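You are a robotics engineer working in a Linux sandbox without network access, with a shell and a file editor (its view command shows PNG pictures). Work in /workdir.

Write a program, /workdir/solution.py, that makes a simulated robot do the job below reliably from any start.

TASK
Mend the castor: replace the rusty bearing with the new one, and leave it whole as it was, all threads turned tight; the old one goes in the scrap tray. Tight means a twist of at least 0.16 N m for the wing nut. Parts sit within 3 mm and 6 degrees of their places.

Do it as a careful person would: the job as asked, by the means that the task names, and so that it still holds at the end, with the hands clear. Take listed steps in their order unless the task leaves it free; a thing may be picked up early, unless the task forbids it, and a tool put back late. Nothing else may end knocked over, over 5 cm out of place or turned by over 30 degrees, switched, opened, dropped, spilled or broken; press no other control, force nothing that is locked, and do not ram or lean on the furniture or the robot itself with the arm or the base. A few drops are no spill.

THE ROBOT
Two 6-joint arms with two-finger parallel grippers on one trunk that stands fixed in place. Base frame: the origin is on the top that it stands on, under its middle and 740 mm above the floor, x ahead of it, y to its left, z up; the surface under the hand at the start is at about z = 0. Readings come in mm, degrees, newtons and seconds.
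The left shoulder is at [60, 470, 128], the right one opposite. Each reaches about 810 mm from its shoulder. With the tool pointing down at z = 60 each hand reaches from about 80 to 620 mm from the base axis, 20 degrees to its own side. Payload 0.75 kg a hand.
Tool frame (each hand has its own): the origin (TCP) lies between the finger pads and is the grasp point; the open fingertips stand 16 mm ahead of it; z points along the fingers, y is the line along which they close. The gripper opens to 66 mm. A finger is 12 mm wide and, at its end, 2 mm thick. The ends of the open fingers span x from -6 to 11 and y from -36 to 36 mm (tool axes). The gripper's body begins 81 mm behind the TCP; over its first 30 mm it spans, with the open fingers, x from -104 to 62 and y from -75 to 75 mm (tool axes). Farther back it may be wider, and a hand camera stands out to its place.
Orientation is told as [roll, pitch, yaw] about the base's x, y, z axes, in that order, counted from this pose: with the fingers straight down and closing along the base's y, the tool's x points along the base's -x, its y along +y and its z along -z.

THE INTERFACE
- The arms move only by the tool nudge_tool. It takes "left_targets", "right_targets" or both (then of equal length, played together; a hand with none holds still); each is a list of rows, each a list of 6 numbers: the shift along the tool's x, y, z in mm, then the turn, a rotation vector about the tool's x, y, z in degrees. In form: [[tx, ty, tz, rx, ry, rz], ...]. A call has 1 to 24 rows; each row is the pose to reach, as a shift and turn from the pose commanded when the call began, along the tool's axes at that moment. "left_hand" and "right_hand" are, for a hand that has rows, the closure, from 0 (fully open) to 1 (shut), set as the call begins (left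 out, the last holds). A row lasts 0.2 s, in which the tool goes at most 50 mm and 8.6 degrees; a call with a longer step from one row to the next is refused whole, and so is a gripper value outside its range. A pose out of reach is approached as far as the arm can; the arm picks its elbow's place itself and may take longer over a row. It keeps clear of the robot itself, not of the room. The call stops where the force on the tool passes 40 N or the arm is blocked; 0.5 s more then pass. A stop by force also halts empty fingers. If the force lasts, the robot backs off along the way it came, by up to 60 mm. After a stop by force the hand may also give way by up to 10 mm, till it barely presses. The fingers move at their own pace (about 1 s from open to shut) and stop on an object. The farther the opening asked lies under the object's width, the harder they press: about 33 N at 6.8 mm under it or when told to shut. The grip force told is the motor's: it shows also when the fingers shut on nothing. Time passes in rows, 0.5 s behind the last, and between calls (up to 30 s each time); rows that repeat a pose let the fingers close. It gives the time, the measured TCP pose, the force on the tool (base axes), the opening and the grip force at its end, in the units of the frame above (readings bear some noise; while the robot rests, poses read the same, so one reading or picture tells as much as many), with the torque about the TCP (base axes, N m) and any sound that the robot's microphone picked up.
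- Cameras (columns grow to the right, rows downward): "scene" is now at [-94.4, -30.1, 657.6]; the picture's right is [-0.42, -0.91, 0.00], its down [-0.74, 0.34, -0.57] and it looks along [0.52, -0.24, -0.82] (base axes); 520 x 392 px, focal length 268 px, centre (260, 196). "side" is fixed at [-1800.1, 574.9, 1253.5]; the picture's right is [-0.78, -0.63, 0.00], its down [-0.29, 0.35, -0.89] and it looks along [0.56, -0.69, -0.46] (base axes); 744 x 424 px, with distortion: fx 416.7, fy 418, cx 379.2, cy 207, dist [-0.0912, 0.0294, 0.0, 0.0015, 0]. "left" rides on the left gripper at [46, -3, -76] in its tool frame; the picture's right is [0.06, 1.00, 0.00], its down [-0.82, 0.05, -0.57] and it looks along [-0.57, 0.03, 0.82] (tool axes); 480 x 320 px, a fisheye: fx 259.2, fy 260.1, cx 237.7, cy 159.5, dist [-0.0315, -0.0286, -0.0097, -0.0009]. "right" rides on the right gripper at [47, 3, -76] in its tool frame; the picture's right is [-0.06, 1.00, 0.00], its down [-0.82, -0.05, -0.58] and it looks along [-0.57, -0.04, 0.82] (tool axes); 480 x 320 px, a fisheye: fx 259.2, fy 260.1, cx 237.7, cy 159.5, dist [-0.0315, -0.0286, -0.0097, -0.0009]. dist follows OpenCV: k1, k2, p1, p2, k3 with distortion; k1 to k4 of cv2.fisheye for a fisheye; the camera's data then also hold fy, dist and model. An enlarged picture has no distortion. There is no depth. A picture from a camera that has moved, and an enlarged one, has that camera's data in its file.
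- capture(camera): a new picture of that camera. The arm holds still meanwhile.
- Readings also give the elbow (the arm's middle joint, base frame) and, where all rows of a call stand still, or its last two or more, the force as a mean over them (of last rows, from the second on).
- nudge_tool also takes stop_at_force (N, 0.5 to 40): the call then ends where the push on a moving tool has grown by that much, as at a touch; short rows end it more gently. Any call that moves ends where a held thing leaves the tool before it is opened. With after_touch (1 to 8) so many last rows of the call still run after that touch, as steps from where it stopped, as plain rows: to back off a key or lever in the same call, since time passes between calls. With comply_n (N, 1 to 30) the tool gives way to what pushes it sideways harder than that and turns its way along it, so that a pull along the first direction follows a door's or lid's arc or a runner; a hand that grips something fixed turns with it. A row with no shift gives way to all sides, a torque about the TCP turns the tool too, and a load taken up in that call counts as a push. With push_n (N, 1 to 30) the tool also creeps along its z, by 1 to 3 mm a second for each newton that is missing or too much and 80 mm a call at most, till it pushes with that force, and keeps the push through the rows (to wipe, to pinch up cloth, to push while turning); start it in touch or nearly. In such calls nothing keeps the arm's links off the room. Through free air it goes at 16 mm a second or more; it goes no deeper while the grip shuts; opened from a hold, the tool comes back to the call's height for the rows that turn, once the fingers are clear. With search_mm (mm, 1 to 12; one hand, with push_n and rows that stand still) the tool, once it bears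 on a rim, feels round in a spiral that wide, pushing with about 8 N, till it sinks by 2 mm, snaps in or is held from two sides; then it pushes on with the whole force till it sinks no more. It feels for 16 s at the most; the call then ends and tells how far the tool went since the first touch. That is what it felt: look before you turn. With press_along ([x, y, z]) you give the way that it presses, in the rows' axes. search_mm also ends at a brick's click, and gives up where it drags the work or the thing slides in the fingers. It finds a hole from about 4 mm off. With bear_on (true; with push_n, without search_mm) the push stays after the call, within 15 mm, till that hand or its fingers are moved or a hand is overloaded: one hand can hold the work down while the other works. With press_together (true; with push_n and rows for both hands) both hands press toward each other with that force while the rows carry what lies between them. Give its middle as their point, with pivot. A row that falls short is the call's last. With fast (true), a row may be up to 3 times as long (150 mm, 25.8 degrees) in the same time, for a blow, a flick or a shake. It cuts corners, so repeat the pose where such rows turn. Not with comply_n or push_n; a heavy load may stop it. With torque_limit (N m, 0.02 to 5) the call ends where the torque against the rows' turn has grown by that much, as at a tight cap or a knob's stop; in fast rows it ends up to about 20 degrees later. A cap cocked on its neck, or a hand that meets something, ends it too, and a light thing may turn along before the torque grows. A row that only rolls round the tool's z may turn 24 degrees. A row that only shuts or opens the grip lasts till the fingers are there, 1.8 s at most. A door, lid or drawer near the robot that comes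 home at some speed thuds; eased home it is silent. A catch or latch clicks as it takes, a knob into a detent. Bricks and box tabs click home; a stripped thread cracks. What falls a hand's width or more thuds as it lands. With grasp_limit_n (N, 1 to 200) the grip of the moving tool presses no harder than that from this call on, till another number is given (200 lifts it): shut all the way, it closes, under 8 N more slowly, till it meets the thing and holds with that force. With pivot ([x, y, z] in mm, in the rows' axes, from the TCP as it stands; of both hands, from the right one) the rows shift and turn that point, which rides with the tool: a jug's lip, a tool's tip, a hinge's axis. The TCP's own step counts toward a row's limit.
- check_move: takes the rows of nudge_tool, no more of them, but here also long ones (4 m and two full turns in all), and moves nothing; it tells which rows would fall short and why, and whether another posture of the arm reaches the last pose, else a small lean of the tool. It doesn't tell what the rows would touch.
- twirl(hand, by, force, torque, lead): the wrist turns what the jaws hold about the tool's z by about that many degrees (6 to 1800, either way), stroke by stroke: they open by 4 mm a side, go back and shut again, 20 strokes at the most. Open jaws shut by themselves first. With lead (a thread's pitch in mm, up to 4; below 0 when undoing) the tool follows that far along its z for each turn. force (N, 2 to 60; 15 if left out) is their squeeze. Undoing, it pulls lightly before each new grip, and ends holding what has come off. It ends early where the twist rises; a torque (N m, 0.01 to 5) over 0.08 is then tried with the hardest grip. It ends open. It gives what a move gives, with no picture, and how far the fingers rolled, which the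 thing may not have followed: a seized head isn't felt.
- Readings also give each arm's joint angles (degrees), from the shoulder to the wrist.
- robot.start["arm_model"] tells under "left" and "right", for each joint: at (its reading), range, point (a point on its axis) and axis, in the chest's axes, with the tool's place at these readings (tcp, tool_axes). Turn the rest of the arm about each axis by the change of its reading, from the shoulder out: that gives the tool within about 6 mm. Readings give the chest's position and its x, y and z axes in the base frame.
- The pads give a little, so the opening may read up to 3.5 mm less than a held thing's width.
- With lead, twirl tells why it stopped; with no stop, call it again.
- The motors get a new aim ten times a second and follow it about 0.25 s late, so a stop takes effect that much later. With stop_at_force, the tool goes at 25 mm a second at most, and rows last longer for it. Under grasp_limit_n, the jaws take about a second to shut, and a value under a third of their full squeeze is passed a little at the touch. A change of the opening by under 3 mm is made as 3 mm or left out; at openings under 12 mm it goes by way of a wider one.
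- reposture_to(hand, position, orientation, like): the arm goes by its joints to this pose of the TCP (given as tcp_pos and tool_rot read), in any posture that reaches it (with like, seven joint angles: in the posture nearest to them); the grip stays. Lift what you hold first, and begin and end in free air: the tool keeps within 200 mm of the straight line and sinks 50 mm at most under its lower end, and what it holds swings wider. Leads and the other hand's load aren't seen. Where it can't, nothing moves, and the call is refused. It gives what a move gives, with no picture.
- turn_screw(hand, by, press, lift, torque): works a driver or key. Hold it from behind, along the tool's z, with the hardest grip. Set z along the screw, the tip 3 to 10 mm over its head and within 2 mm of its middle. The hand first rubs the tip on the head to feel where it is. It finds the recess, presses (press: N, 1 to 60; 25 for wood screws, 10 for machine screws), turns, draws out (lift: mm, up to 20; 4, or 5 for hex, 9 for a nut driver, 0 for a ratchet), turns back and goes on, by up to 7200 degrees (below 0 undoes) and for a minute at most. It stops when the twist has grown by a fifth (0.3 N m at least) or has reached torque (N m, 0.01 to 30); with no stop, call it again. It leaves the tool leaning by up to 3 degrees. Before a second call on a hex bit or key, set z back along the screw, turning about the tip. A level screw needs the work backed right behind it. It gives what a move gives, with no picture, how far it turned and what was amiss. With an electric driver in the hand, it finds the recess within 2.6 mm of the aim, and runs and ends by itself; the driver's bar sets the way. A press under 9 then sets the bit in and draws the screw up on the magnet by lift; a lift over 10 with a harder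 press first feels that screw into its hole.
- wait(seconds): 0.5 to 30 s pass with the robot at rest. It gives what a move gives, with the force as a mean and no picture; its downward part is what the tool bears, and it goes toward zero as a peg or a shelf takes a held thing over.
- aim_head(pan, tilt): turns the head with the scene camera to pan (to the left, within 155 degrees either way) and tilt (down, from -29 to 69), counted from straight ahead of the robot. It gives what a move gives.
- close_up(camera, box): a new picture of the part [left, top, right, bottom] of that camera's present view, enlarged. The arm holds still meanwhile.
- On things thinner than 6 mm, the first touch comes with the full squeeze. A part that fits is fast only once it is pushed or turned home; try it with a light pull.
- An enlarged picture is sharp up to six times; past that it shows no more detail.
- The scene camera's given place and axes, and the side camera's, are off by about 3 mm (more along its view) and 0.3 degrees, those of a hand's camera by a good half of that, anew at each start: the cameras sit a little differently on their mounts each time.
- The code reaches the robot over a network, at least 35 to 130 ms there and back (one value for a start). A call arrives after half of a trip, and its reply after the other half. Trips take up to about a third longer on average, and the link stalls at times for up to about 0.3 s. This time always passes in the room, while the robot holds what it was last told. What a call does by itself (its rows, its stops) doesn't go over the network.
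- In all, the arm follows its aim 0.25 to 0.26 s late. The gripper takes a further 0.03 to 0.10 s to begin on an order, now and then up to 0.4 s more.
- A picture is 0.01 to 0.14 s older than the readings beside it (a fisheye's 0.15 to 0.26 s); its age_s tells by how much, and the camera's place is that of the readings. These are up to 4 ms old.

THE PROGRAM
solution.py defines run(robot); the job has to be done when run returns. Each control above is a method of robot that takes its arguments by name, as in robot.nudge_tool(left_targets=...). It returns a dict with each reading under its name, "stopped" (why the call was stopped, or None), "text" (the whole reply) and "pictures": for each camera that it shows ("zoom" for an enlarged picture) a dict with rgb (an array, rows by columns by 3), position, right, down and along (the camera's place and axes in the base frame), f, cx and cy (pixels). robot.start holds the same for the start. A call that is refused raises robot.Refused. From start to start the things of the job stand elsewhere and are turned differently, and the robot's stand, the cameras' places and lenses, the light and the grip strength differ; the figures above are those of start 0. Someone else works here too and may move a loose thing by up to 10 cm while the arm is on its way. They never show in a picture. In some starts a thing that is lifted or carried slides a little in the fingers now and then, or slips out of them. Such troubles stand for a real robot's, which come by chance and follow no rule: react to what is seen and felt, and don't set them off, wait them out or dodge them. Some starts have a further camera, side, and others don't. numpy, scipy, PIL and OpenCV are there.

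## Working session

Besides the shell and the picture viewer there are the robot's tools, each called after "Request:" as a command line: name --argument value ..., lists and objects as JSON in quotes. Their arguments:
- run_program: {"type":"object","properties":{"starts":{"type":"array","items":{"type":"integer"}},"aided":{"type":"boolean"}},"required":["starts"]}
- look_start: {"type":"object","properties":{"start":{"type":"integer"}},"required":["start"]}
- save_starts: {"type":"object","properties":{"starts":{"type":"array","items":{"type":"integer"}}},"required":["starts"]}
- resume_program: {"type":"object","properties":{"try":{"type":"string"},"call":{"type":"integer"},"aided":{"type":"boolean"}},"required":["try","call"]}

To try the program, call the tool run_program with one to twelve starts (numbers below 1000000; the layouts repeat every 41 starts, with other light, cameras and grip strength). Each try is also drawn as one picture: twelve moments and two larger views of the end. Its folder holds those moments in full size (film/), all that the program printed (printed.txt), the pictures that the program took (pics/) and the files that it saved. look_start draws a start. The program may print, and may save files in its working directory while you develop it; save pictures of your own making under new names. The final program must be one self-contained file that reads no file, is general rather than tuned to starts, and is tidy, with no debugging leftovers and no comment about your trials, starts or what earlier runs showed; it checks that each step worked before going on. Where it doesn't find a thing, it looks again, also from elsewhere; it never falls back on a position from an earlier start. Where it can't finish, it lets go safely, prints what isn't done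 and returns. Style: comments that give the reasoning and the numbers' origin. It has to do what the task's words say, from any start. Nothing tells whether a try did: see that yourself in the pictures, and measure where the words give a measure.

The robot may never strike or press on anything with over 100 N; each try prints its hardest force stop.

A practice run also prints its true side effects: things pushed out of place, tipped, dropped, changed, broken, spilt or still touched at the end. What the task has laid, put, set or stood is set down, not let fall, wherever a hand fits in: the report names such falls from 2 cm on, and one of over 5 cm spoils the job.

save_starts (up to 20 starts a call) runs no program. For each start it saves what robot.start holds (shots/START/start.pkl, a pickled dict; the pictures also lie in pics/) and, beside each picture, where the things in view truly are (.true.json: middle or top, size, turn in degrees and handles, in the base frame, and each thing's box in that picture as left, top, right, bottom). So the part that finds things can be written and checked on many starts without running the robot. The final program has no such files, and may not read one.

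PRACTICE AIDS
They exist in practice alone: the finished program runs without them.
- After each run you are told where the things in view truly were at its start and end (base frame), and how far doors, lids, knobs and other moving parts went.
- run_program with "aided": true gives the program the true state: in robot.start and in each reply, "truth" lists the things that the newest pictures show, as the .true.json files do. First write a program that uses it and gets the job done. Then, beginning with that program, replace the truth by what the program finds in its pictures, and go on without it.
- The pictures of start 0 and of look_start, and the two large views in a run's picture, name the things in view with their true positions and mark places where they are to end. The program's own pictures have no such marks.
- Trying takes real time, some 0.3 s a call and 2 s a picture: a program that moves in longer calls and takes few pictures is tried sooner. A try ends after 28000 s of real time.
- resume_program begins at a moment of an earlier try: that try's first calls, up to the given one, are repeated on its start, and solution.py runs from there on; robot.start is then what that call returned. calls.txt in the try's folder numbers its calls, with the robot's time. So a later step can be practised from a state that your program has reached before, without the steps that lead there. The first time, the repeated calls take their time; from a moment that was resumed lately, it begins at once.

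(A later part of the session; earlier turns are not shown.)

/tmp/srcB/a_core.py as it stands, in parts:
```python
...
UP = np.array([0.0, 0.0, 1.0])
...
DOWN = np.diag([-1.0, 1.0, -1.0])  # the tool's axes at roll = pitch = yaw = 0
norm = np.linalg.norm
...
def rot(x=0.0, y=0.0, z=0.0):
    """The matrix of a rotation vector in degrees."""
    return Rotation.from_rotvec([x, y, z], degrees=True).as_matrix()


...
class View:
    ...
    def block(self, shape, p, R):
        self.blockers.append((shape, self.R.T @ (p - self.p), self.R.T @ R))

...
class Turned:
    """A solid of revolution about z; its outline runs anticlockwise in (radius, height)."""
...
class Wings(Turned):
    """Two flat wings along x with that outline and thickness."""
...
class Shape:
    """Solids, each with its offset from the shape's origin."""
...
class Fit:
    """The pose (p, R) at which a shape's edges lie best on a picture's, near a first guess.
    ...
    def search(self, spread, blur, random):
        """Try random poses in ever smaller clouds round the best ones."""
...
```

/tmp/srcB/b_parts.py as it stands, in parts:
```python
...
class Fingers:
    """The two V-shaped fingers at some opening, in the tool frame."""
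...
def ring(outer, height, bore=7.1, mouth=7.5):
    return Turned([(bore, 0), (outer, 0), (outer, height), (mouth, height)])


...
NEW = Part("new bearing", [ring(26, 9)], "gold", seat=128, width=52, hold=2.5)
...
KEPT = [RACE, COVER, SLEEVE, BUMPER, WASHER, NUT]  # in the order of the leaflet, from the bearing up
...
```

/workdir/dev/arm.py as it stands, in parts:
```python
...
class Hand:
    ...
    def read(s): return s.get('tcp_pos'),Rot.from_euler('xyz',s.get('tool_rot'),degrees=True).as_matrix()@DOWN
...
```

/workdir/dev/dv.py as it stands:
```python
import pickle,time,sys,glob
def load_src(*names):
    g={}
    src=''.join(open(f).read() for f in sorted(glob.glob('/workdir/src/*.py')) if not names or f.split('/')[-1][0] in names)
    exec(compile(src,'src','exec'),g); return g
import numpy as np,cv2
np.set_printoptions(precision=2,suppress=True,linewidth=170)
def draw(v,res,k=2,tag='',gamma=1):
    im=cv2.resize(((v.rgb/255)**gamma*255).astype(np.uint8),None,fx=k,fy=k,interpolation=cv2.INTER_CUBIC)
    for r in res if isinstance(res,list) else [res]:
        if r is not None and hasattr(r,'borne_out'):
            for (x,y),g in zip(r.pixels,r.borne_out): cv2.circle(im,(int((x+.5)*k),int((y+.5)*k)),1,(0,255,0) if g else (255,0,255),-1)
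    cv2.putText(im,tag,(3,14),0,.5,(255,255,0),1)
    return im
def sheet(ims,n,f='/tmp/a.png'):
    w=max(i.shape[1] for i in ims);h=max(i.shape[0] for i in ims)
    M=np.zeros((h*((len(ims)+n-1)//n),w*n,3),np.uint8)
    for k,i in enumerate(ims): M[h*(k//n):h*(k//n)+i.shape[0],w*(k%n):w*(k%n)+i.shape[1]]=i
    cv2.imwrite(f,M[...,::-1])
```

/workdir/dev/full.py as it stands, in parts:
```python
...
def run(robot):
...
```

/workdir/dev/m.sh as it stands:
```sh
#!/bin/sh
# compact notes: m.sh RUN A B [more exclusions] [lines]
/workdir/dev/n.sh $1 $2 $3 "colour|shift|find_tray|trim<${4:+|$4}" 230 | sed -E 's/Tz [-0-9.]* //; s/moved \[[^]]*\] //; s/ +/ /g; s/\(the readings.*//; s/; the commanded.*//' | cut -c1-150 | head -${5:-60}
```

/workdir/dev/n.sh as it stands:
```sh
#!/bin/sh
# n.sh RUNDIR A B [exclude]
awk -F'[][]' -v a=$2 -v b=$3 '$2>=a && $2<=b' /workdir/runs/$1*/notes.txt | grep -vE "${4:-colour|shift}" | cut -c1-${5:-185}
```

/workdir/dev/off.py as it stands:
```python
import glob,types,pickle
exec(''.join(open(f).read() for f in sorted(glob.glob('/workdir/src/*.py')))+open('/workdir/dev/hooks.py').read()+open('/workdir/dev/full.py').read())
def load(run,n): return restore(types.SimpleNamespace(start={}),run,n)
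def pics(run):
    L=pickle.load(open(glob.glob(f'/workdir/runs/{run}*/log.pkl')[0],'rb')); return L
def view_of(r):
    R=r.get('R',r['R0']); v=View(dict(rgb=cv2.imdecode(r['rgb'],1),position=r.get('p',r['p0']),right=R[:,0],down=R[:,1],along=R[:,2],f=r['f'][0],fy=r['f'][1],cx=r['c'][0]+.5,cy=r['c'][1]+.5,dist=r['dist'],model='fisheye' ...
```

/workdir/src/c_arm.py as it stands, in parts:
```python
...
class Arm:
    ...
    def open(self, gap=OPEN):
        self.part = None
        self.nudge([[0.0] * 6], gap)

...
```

```bash
cd /workdir; dev/m.sh 083_start336 420 428 "identify|spot_lying" 14; dev/m.sh 083_start336 436 446 "identify|fit" 14; cd dev; cat show.py | head -20; python - <<'EOF'
exec(open('/workdir/dev/off.py').read())
L=pics('083_start336')
for i in (81,82):
    r=L[i]; print(r['n'],r['st']['left_tool_rot'],r['st']['left_tcp_pos'],r['st']['left_joint angles']); print({k:t['centre'] for k,t in r['truth'].items() if k in[p.name for p in KEPT]})
cv2.imwrite('/tmp/a.png',np.hstack([cv2.resize(cv2.imdecode(L[i]['rgb'],1)[...,::-1],(420,420)) for i in (81,82,83)]))
EOF
```

```text
[420] STOP stopped in row 6 (left hand): the held thing left the tool
[420] !! MISHAP the steel sleeve has left the fingers line<lift<pick_up<advance
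[420] l line<lift 6 tip [364.6 317.2 71.4] F [0. 0. 0.] gap 0.00 j7 -5 
[421] l open<withdraw 1 tip [364.6 317.2 71.4] F [ 0. -0. 0.] gap 65.60 j7 -5 
[421] == STEP steel sleeve lost -> on the castor t 687 cpu 26
[422] l swing<travel 16 tip [238.1 376.4 303.1] F [ 0. 0. -5.] gap 65.60 j7 -4 
[426] == STEP steel sleeve lying -> on the castor t 692 cpu 27
[427] l swing<travel 19 tip [339.3 303.6 72.7] F [-11. 3. 0.] gap 65.60 j7 18 
[436] l line<withdraw 5 tip [336.2 305.3 57.6] F [-0. 1. -6.] gap 65.60 j7 19 
[436] == STEP steel sleeve lying -> on the castor t 709 cpu 29
[437] l swing<travel 9 tip [338.6 306.6 69.9] F [10. -3. -1.] gap 65.60 j7 20 
[439] l line<reach 6 tip [338.3 305.7 33. ] F [1. 0. 4.] gap 65.60 j7 20 
[445] l line<reach 4 tip [339.2 304.9 10.5] F [ 2. -2. 8.] gap 65.60 j7 19 
from dv import *
import re,types
def load(run):
    L=pickle.load(open(glob.glob(f'/workdir/runs/{run}*/log.pkl')[0],'rb'))
    for r in L: r['rgb']=cv2.imdecode(r['rgb'],1)
    return L
if __name__=='__main__':
    L=load(sys.argv[1]); pat=sys.argv[2]; n=int(sys.argv[3]) if len(sys.argv)>3 else 3; k=float(sys.argv[4]) if len(sys.argv)>4 else 1; fits=len(sys.argv)<6
    ims=[]
    for i,r in enumerate(L):
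        if re.search(pat,f"{i}#{r['tag']}#{r['camera']}#{r['n']}"):
            F=[types.SimpleNamespace(**f) for f in r['fits'] if f['borne_out'] is not None] if fits else []
            ims.append(draw(types.SimpleNamespace(rgb=r['rgb']),F[-2:],k,f"{i} {r['tag']} c{r['n']} "+' '.join('%.2f'%f.quality for f in F),.75))
    sheet(ims,n)
428 [-2.0, 47.5, -1.2] [364.0, 306.8, 78.7] [19.5, 32.4, 0.0, 84.5, 16.1, 108.0, 17.7]
{'top race': [349.0, 70.0, 141.0], 'dust cover': [350.0, 70.0, 151.0], 'steel sleeve': [345.0, 301.0, 10.0], 'red bumper': [128.0, 9.0, 11.0], 'thick washer': [466.0, 240.0, 3.0], 'wing nut': [361.0, 212.0, 12.0]}
430 [-3.1, 55.6, -1.6] [367.5, 306.8, 33.7] [18.4, 42.3, 0.0, 80.6, 17.9, 110.0, 16.1]
{'top race': [349.0, 70.0, 141.0], 'dust cover': [350.0, 70.0, 151.0], 'steel sleeve': [345.0, 301.0, 10.0], 'red bumper': [128.0, 9.0, 11.0], 'thick washer': [466.0, 240.0, 3.0], 'wing nut': [361.0, 212.0, 12.0]}
```

View /tmp/a.png

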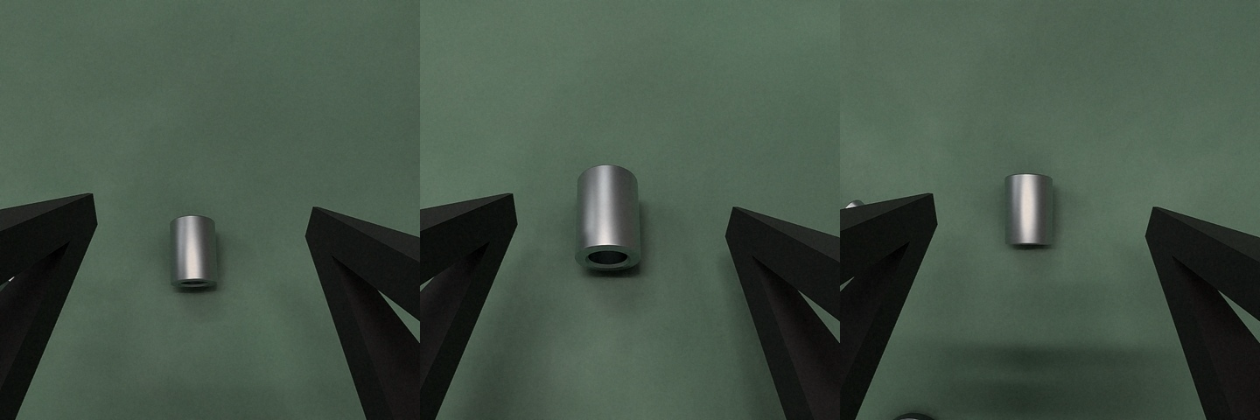

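```bash
cd /workdir; python - <<'EOF'
import re,glob,numpy as np,collections
S=collections.defaultdict(list); A=collections.defaultdict(list)
for f in glob.glob('runs/08[13]*/notes.txt'):
    last=None; fits={}
    for l in open(f):
        m=re.search(r'fit (\d+) (\S+) (.*?) q ([\d.]+) .* tilt ([\d.]+)',l)
        if m: last=m; fits.setdefault(m[1],[]).append(m)
        m=re.search(r'shift (\w) \[(.*?)\] \[(.*?)\]',l)
        if m and last:
            b=max(fits[last[1]],key=lambda m:float(m[4])); t=float(b[5]); t=min(t,abs(t-90)) if b[3]!='wing nut' else t
            k=(last[2].split('<')[0],last[3]); S[k].append(t); A[k].append(np.linalg.norm(np.array(m[3].split(),float)))
for k in sorted(S): print(k,len(S[k]),'step',np.percentile(S[k],[50,90,100]).round(1),'total',np.percentile(A[k],[50,90,100]).round(1))
EOF
dev/m.sh 083_start342 408 429 "" 40 | grep -E "fit|MISHAP" | cut -c1-140 | tail -16; dev/m.sh 083_start342 629 634 "" 200 | cut -c1-130 | awk 'NR<5||/MISHAP|STEP/'
```

```text
('check_ground', 'Box') 24 step [1.3 2.9 3.7] total [1.8 4.  5.5]
('gauge', 'new bearing') 31 step [ 4.2 13.2 14.9] total [1.6 3.9 4.2]
('hand_views', 'Box') 4 step [1.2 1.3 1.3] total [3.3 4.1 4.1]
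('identify', 'new bearing') 1 step [1. 1. 1.] total [4.1 4.1 4.1]
('identify', 'steel sleeve') 10 step [2.  4.8 6.2] total [1.9 3.1 3.4]
('identify', 'wing nut') 3 step [1.  1.8 2. ] total [2.4 3.2 3.4]
('meet_castor', 'Turned') 24 step [1.6 3.6 3.9] total [1.7 3.7 4.1]
('pick_up', 'dust cover') 24 step [0.3 0.4 0.6] total [1.9 3.5 4.1]
('pick_up', 'new bearing') 29 step [0.3 0.4 0.5] total [1.6 3.5 3.8]
('pick_up', 'red bumper') 24 step [0.1 0.3 0.3] total [1.4 3.3 3.6]
('pick_up', 'rusty bearing') 18 step [0.2 0.5 2.5] total [2.1 3.9 5.2]
('pick_up', 'steel sleeve') 33 step [0.3 0.9 2.9] total [ 2.7  4.1 11.8]
('pick_up', 'thick washer') 24 step [0.4 0.8 1.1] total [1.8 3.4 4.4]
('pick_up', 'top race') 26 step [0.2 0.4 0.5] total [1.5 2.9 3.8]
('pick_up', 'wing nut') 25 step [0.3 0.6 1.3] total [1.9 3.6 4.4]
('sight', 'Turned') 2079 step [ 0.2  0.8 16. ] total [2.  3.9 6.4]
('sight_ring', 'rusty bearing') 24 step [0.8 1.1 1.4] total [1.9 3.7 4. ]
('spot_lying', 'dust cover') 48 step [0.3 2.5 3.1] total [1.6 3.7 4.4]
('spot_lying', 'new bearing') 34 step [0.7 1.8 2.2] total [1.7 3.3 3.8]
('spot_lying', 'red bumper') 48 step [0.3 0.7 1.7] total [1.6 3.4 3.8]
('spot_lying', 'rusty bearing') 62 step [1.3 2.5 5.6] total [2.  4.4 5.7]
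('spot_lying', 'steel sleeve') 47 step [0.8 2.3 7.7] total [ 2.8  4.3 12. ]
('spot_lying', 'thick washer') 48 step [0.5 0.7 1.1] total [1.9 3.9 4.7]
('spot_lying', 'top race') 52 step [0.3 1.2 2.1] total [1.7 3.3 4. ]
('spot_lying', 'wing nut') 46 step [0.8 1.1 1.5] total [1.8 3.8 4.4]
[409] fit 67 check_load<check_grip top race q 0.86 p [297.8 17.2 246. ] tilt 0.8 TRUE [297.0, 16.0, 250.0] 245.00 -89.00 1
[409] fit 67 sight<put_on Turned q 0.87 p [301. 20.4 0. ] tilt 0.5
[414] fit 68 check_load<check_grip top race q 0.86 p [301.2 20. 220.7] tilt 0.5 TRUE [301.0, 20.0, 224.0] 220.00 -89.00 1
[414] fit 68 sight<poise Turned q 0.84 p [300. 20.2 0. ] tilt 0.2
[419] fit 69 check_load<check_grip top race q 0.86 p [301.4 21.3 219. ] tilt 0.6 TRUE [301.0, 21.0, 223.0] 218.00 -90.00 1
[419] fit 69 sight<poise Turned q 0.86 p [300.5 20.7 0. ] tilt 0.2
[424] fit 70 check_load<check_grip top race q 0.88 p [299.9 20.2 218. ] tilt 1.1 TRUE [299.0, 21.0, 221.0] 217.00 -89.00 1
[424] fit 70 sight<poise Turned q 0.83 p [300.7 20.9 0. ] tilt 0.2
[429] fit 71 check_load<check_grip top race q 0.88 p [298.2 22.4 218.2] tilt 1.5 TRUE [298.0, 23.0, 222.0] 217.00 -89.00 1
[429] fit 71 sight<poise Turned q 0.78 p [300.2 21.3 0. ] tilt 0.1
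[429] !! MISHAP the top race can't be lined up poise<thread_on<put_on<advance
[629] fit 112 sight<gauge Turned q 0.59 p [301. 21.4 0.7] tilt 0.3
[629] fit 112 sight<gauge Turned q 0.69 p [300.2 21.3 2.1] tilt 0.2
[629] fit 112 sight<gauge Turned q 0.68 p [300.1 20.9 2.3] tilt 0.3
[629] fit 112 gauge<leave_nut wing nut q 0.50 p [304.1 19.2 199.1] tilt 0.0 yaw -157 TRUE [300.0, 20.0, 215.0] 203.00 21.00 0
[629] !! MISHAP the wing nut isn't on the stem gauge<leave_nut<stroke<tighten
[631] == STEP wing nut lost -> on the castor t 1047 cpu 62
[632] == STEP wing nut stem -> on the castor t 1047 cpu 65
```

```bash
cd /workdir; cat > /tmp/b.py <<'EOF'
exec(open('/workdir/dev/off.py').read())
import collections
E=collections.defaultdict(list); P={p.name:p for p in [NEW]+KEPT}
for f in sorted(glob.glob('/workdir/runs/08[13]*/log.pkl')):
    L=pickle.load(open(f,'rb')); run=f.split('/')[-2]; per=collections.defaultdict(list)
    for r in L:
        if 'check_grip<poise' not in r['tag']: continue
        a=[x for x in r['fits'] if x['name'] in P]; b=[x for x in r['fits'] if x['name']=='Turned']
        if not a or not b: continue
        a=max(a,key=lambda x:x['quality']); b=max(b,key=lambda x:x['quality']); t=r['truth'].get(a['name'])
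        if not t or t['centre'][2]<200: continue
        part=P[a['name']]; est=b['R'].T@(a['p']+a['R']@part.middle-b['p']); c=np.round((b['p'][:2]-[0,20])/50)*50+[0,20]
        tru=np.array(t['centre'])-[*c,0]; h=np.degrees(np.arctan2(c[1]-(470 if r['camera']=='left' else -470),c[0]-60))
        per[a['name']].append(rot(z=h).T@(tru-est))
    for k,v in per.items(): E[k].append((run,np.mean(v,0)))
for k,v in E.items():
    a=np.array([x[1] for x in v]); print(k,len(a),'true-est (away from camera, left, up): mean',a.mean(0).round(2).tolist(),'sd',a.std(0).round(2).tolist(),'max',abs(a).max(0).round(1).tolist())
print([(r,e.round(1).tolist()) for r,e in E['dust cover'] if '330' in r])
EOF
python /tmp/b.py
```

```text
new bearing 24 true-est (away from camera, left, up): mean [0.18, 0.09, -0.03] sd [0.67, 0.34, 0.33] max [1.3, 1.1, 0.7]
top race 24 true-est (away from camera, left, up): mean [-0.37, 0.17, 0.06] sd [0.77, 0.41, 0.62] max [2.0, 0.9, 2.0]
dust cover 24 true-est (away from camera, left, up): mean [0.11, -0.05, -0.56] sd [1.12, 0.36, 0.57] max [3.1, 1.0, 2.5]
steel sleeve 24 true-est (away from camera, left, up): mean [-1.36, 0.05, 0.81] sd [0.5, 0.34, 0.56] max [2.2, 0.6, 2.2]
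red bumper 24 true-est (away from camera, left, up): mean [-0.16, 0.05, 0.01] sd [0.9, 0.24, 0.46] max [3.7, 0.5, 1.6]
thick washer 24 true-est (away from camera, left, up): mean [-0.87, -0.14, 0.8] sd [1.03, 0.49, 0.44] max [2.8, 1.4, 2.1]
wing nut 24 true-est (away from camera, left, up): mean [-1.14, -0.09, 0.73] sd [1.35, 0.43, 0.89] max [4.8, 1.0, 3.1]
[('083_start330', [0.1, -0.2, -0.8])]
```

```bash
cd /workdir; cat > /tmp/b.py <<'EOF'
exec(open('/workdir/dev/off.py').read())
import collections
P={p.name:p for p in [NEW]+KEPT}; print(list(P))
for f in sorted(glob.glob('/workdir/runs/08[13]*/log.pkl')):
    L=pickle.load(open(f,'rb')); run=f.split('/')[-2]; per=collections.defaultdict(list)
    for r in L:
        if 'check_grip<poise' not in r['tag']: continue
        a=[x for x in r['fits'] if x['name'] in P]; b=[x for x in r['fits'] if x['name']=='Turned']
        if not a or not b: continue
        a=max(a,key=lambda x:x['quality']); b=max(b,key=lambda x:x['quality']); t=r['truth'].get(a['name'])
        if not t or t['centre'][2]<200: continue
        part=P[a['name']]; est=b['R'].T@(a['p']+a['R']@part.middle-b['p']); c=np.round((b['p'][:2]-[0,20])/50)*50+[0,20]
        tru=np.array(t['centre'])-[*c,0]; h=np.degrees(np.arctan2(c[1]-(470 if r['camera']=='left' else -470),c[0]-60))
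        per[a['name']].append([(rot(z=h).T@(tru-est))[0],a['quality'],b['quality']])
    print(run[-3:],' | '.join('%4.1f %d %.2f %.2f'%(np.mean(per[k],0)[0],len(per[k]),*np.mean(per[k],0)[1:]) for k in P).replace('0.','.'))
EOF
python /tmp/b.py
```

```text
['new bearing', 'top race', 'dust cover', 'steel sleeve', 'red bumper', 'thick washer', 'wing nut']
230  .8 3 .91 .65 | -.7 3 .88 .84 |  .4 2 .91 .80 | -1.8 1 .76 .80 | -.2 3 .79 .90 | -2.2 2 .83 .83 | -.8 4 .78 .84
231  .9 2 .92 .67 |  .9 3 .92 .84 |  .9 3 .90 .81 | -.9 4 .82 .82 |  .2 4 .81 .89 | -1.1 2 .84 .78 | -.6 4 .76 .88
233 -.4 2 .89 .63 | -1.8 3 .89 .84 | -3.1 2 .89 .76 | -1.4 2 .85 .79 | -.7 2 .79 .77 | -2.8 3 .76 .78 | -2.2 2 .74 .87
234  .2 2 .93 .64 | -.1 1 .89 .84 |  .5 1 .90 .79 | -1.3 1 .79 .86 | -.3 8 .80 .88 | -.5 2 .79 .83 |  .1 4 .83 .87
237  .8 1 .93 .70 |  1.0 1 .90 .81 |  2.7 3 .91 .76 | -1.7 4 .80 .82 | -.3 3 .82 .85 | -.2 1 .80 .82 | -3.2 1 .82 .66
238  1.1 2 .91 .71 | -.2 3 .91 .83 |  .8 1 .89 .81 | -.4 2 .83 .83 | -.3 3 .80 .75 | -1.2 2 .83 .87 | -1.0 2 .73 .87
239  1.3 1 .87 .66 |  .7 2 .88 .72 | -.8 3 .89 .80 | -2.2 1 .82 .81 |  .6 3 .78 .76 |  .6 1 .82 .81 | -.3 2 .74 .85
240 -.5 4 .94 .64 | -1.1 2 .93 .87 | -.2 1 .90 .85 | -1.0 1 .82 .88 | -.3 6 .81 .88 | -2.0 4 .82 .90 | -2.3 2 .80 .88
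241 -.2 2 .94 .65 |  .1 2 .88 .84 |  .4 1 .91 .85 | -2.0 1 .81 .87 |  .2 2 .82 .91 | -.2 2 .83 .85 | -.9 1 .83 .90
243  .4 1 .93 .68 | -.2 1 .88 .85 |  .2 1 .91 .82 | -1.7 1 .86 .79 | -.2 3 .79 .86 |  .8 1 .78 .87 | -.3 2 .73 .81
244  1.2 1 .95 .66 |  .0 1 .91 .84 |  .9 2 .91 .77 | -1.7 1 .90 .85 | -.3 2 .80 .90 | -1.5 1 .78 .90 |  .7 2 .76 .88
245  .4 1 .92 .61 | -.0 1 .90 .83 | -.3 4 .95 .73 | -.8 1 .76 .74 |  1.6 4 .81 .80 |  .8 2 .82 .81 | -.2 1 .82 .85
330  .2 1 .95 .65 | -1.0 1 .89 .84 |  .1 3 .89 .77 | -1.8 2 .85 .82 | -.1 6 .82 .88 | -.7 2 .82 .81 | -1.4 2 .81 .82
336 -.0 1 .94 .66 | -.8 2 .88 .88 |  .7 3 .94 .81 | -1.0 2 .77 .89 | -.4 2 .84 .90 | -1.7 1 .87 .90 | -1.6 1 .79 .86
340  1.0 2 .89 .66 | -.2 1 .89 .79 | -.2 4 .90 .82 | -1.2 1 .81 .77 | -.8 6 .78 .74 | -1.4 1 .83 .76 | -.9 2 .82 .87
341 -1.1 1 .93 .64 | -.8 2 .88 .86 |  1.0 1 .91 .77 | -.2 1 .89 .83 | -.9 3 .81 .86 | -1.4 3 .82 .81 | -2.5 3 .68 .86
342 -.2 1 .85 .67 | -2.0 6 .88 .83 | -2.3 1 .91 .78 | -2.0 1 .86 .71 |  .0 5 .78 .65 | -2.2 2 .78 .74 | -4.8 2 .77 .82
343 -.2 3 .93 .66 | -.1 3 .90 .80 |  1.3 2 .94 .86 | -1.4 2 .77 .85 | -3.7 6 .84 .83 | -1.7 1 .87 .83 | -2.8 4 .77 .88
344 -.3 4 .90 .62 | -1.6 1 .89 .76 | -.6 2 .89 .79 | -1.4 3 .80 .78 |  .4 4 .77 .85 | -.5 1 .77 .83 | -1.3 1 .72 .84
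345 -.2 1 .97 .83 | -.8 2 .91 .81 | -.1 1 .91 .83 | -.9 4 .90 .88 |  .3 9 .83 .70 |  1.4 1 .85 .85 |  .8 2 .82 .89
346 -1.1 1 .93 .73 |  .1 1 .90 .80 | -.4 2 .91 .76 | -1.8 2 .82 .85 |  .2 2 .82 .78 | -.8 1 .82 .83 |  .6 1 .75 .84
347 -.2 3 .90 .63 |  .2 2 .90 .78 | -.3 1 .88 .76 | -1.1 2 .78 .79 |  .3 4 .77 .78 | -1.2 4 .81 .73 | -1.1 4 .74 .77
348  .7 1 .90 .66 | -.7 2 .87 .76 |  .3 3 .88 .75 | -1.7 1 .78 .78 |  .2 3 .74 .84 | -.6 1 .73 .73 |  .7 4 .76 .79
349 -.2 2 .95 .68 |  .1 3 .89 .87 |  .9 2 .90 .82 | -1.3 2 .83 .89 |  .7 5 .82 .75 | -.7 1 .86 .83 | -1.9 1 .77 .89
```

```bash
cd /workdir; cat > /tmp/b.py <<'EOF'
exec(open('/workdir/dev/off.py').read())
import collections
Fit.__init__=_fit
def nut(k=1,h=1): return Shape([Turned([(6.5, 0), (11.7*k, 0), (10*k, 14.5*h), (6.5, 14.5*h)]),Wings([(r*k,z*h) for r,z in [(11, 3), (20.5, 7.3), (22, 9), (25.3, 21.3), (23.3, 24), (17, 24), (10, 14.5)]], 4.6)])
V={'steel sleeve':{str(a):Shape([ring(*a)]) for a in [(11,30),(10.85,30),(10.7,30),(10.85,29.6),(11,29.5),(10.85,30,7,7)]},
   'thick washer':{str(a):Shape([ring(*a)]) for a in [(18,6,7.1,7.1),(17.8,6,7.1,7.1),(17.6,6,7.1,7.1),(17.8,6,7,7)]},
   'wing nut':{str(a):nut(*a) for a in [(1,1),(.985,1),(.985,.985),(.97,.97),(1,.97)]}}
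P={p.name:p for p in KEPT}; E=collections.defaultdict(list)
for f in sorted(glob.glob('/workdir/runs/08[13]*/log.pkl')):
    L=pickle.load(open(f,'rb')); done=set()
    for r in L[::-1]:
        if 'check_grip<poise' not in r['tag']: continue
        a=[x for x in r['fits'] if x['name'] in V]; b=[x for x in r['fits'] if x['name']=='Turned']
        if not a or not b: continue
        a=max(a,key=lambda x:x['quality']); b=max(b,key=lambda x:x['quality']); t=r['truth'].get(a['name'])
        if a['name'] in done: continue
        done.add(a['name']); part=P[a['name']]; c=np.round((b['p'][:2]-[0,20])/50)*50+[0,20]
        tru=np.array(t['centre'])-[*c,0]; h=np.degrees(np.arctan2(c[1]-(470 if r['camera']=='left' else -470),c[0]-60))
        v=view_of(dict(r,p=a['vp'],R=a['vR'])); st=r['st']; s=r['camera']; R0=Rotation.from_euler('xyz',st[s+'_tool_rot'],degrees=True).as_matrix()@DOWN
        sk=a['vR']@r['R0'].T; v.block(Shape([Fingers(st[s+'_finger_gap'])]),a['vp']+sk@(np.array(st[s+'_tcp_pos'])-r['p0']),sk@R0)
        for k,shape in V[a['name']].items():
            g=Fit(v,shape,a['p'],a['R'],2,3,(part.hold+3)*UP); g=Fit(v,shape,g.p,g.R,2,3,(part.hold+3)*UP)
            E[a['name'],k].append([*rot(z=h).T@(tru-b['R'].T@(g.p+g.R@part.middle-b['p'])),g.quality])
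for k,v in E.items(): a=np.array(v); print(k,'median',np.median(a,0).round(2).tolist(),'sd',a.std(0).round(2).tolist(),'q %.3f'%a[:,3].mean())
EOF
python /tmp/b.py
```

```text
('wing nut', '(1, 1)') median [-0.85, 0.04, 0.55, 0.77] sd [1.31, 0.47, 0.89, 0.04] q 0.768
('wing nut', '(0.985, 1)') median [-0.39, 0.03, -0.06, 0.76] sd [1.31, 0.46, 0.89, 0.04] q 0.753
('wing nut', '(0.985, 0.985)') median [-0.32, 0.04, -0.28, 0.75] sd [1.29, 0.46, 0.88, 0.04] q 0.749
('wing nut', '(0.97, 0.97)') median [-0.63, 0.08, -0.62, 0.72] sd [1.37, 0.45, 0.96, 0.06] q 0.717
('wing nut', '(1, 0.97)') median [-0.75, 0.04, -0.15, 0.77] sd [1.27, 0.46, 0.9, 0.04] q 0.767
('thick washer', '(18, 6, 7.1, 7.1)') median [-0.92, -0.24, 0.87, 0.78] sd [0.98, 0.55, 0.38, 0.04] q 0.789
('thick washer', '(17.8, 6, 7.1, 7.1)') median [-0.38, -0.26, 0.08, 0.78] sd [1.02, 0.55, 0.46, 0.05] q 0.785
('thick washer', '(17.6, 6, 7.1, 7.1)') median [0.15, -0.25, -0.5, 0.8] sd [1.04, 0.58, 0.52, 0.03] q 0.805
('thick washer', '(17.8, 6, 7, 7)') median [-0.28, -0.21, 0.06, 0.77] sd [1.02, 0.56, 0.48, 0.05] q 0.774
('steel sleeve', '(11, 30)') median [-1.38, 0.05, 0.83, 0.82] sd [0.56, 0.37, 0.53, 0.05] q 0.814
('steel sleeve', '(10.85, 30)') median [-0.89, 0.05, 0.19, 0.84] sd [0.56, 0.38, 0.52, 0.04] q 0.827
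('steel sleeve', '(10.7, 30)') median [-0.44, 0.06, -0.29, 0.84] sd [0.52, 0.39, 0.54, 0.04] q 0.824
('steel sleeve', '(10.85, 29.6)') median [-0.6, 0.09, -0.32, 0.83] sd [0.52, 0.38, 0.52, 0.05] q 0.824
('steel sleeve', '(11, 29.5)') median [-1.09, 0.06, 0.15, 0.81] sd [0.53, 0.37, 0.51, 0.06] q 0.803
('steel sleeve', '(10.85, 30, 7, 7)') median [-0.46, 0.1, 0.02, 0.76] sd [0.59, 0.38, 0.59, 0.05] q 0.752
```

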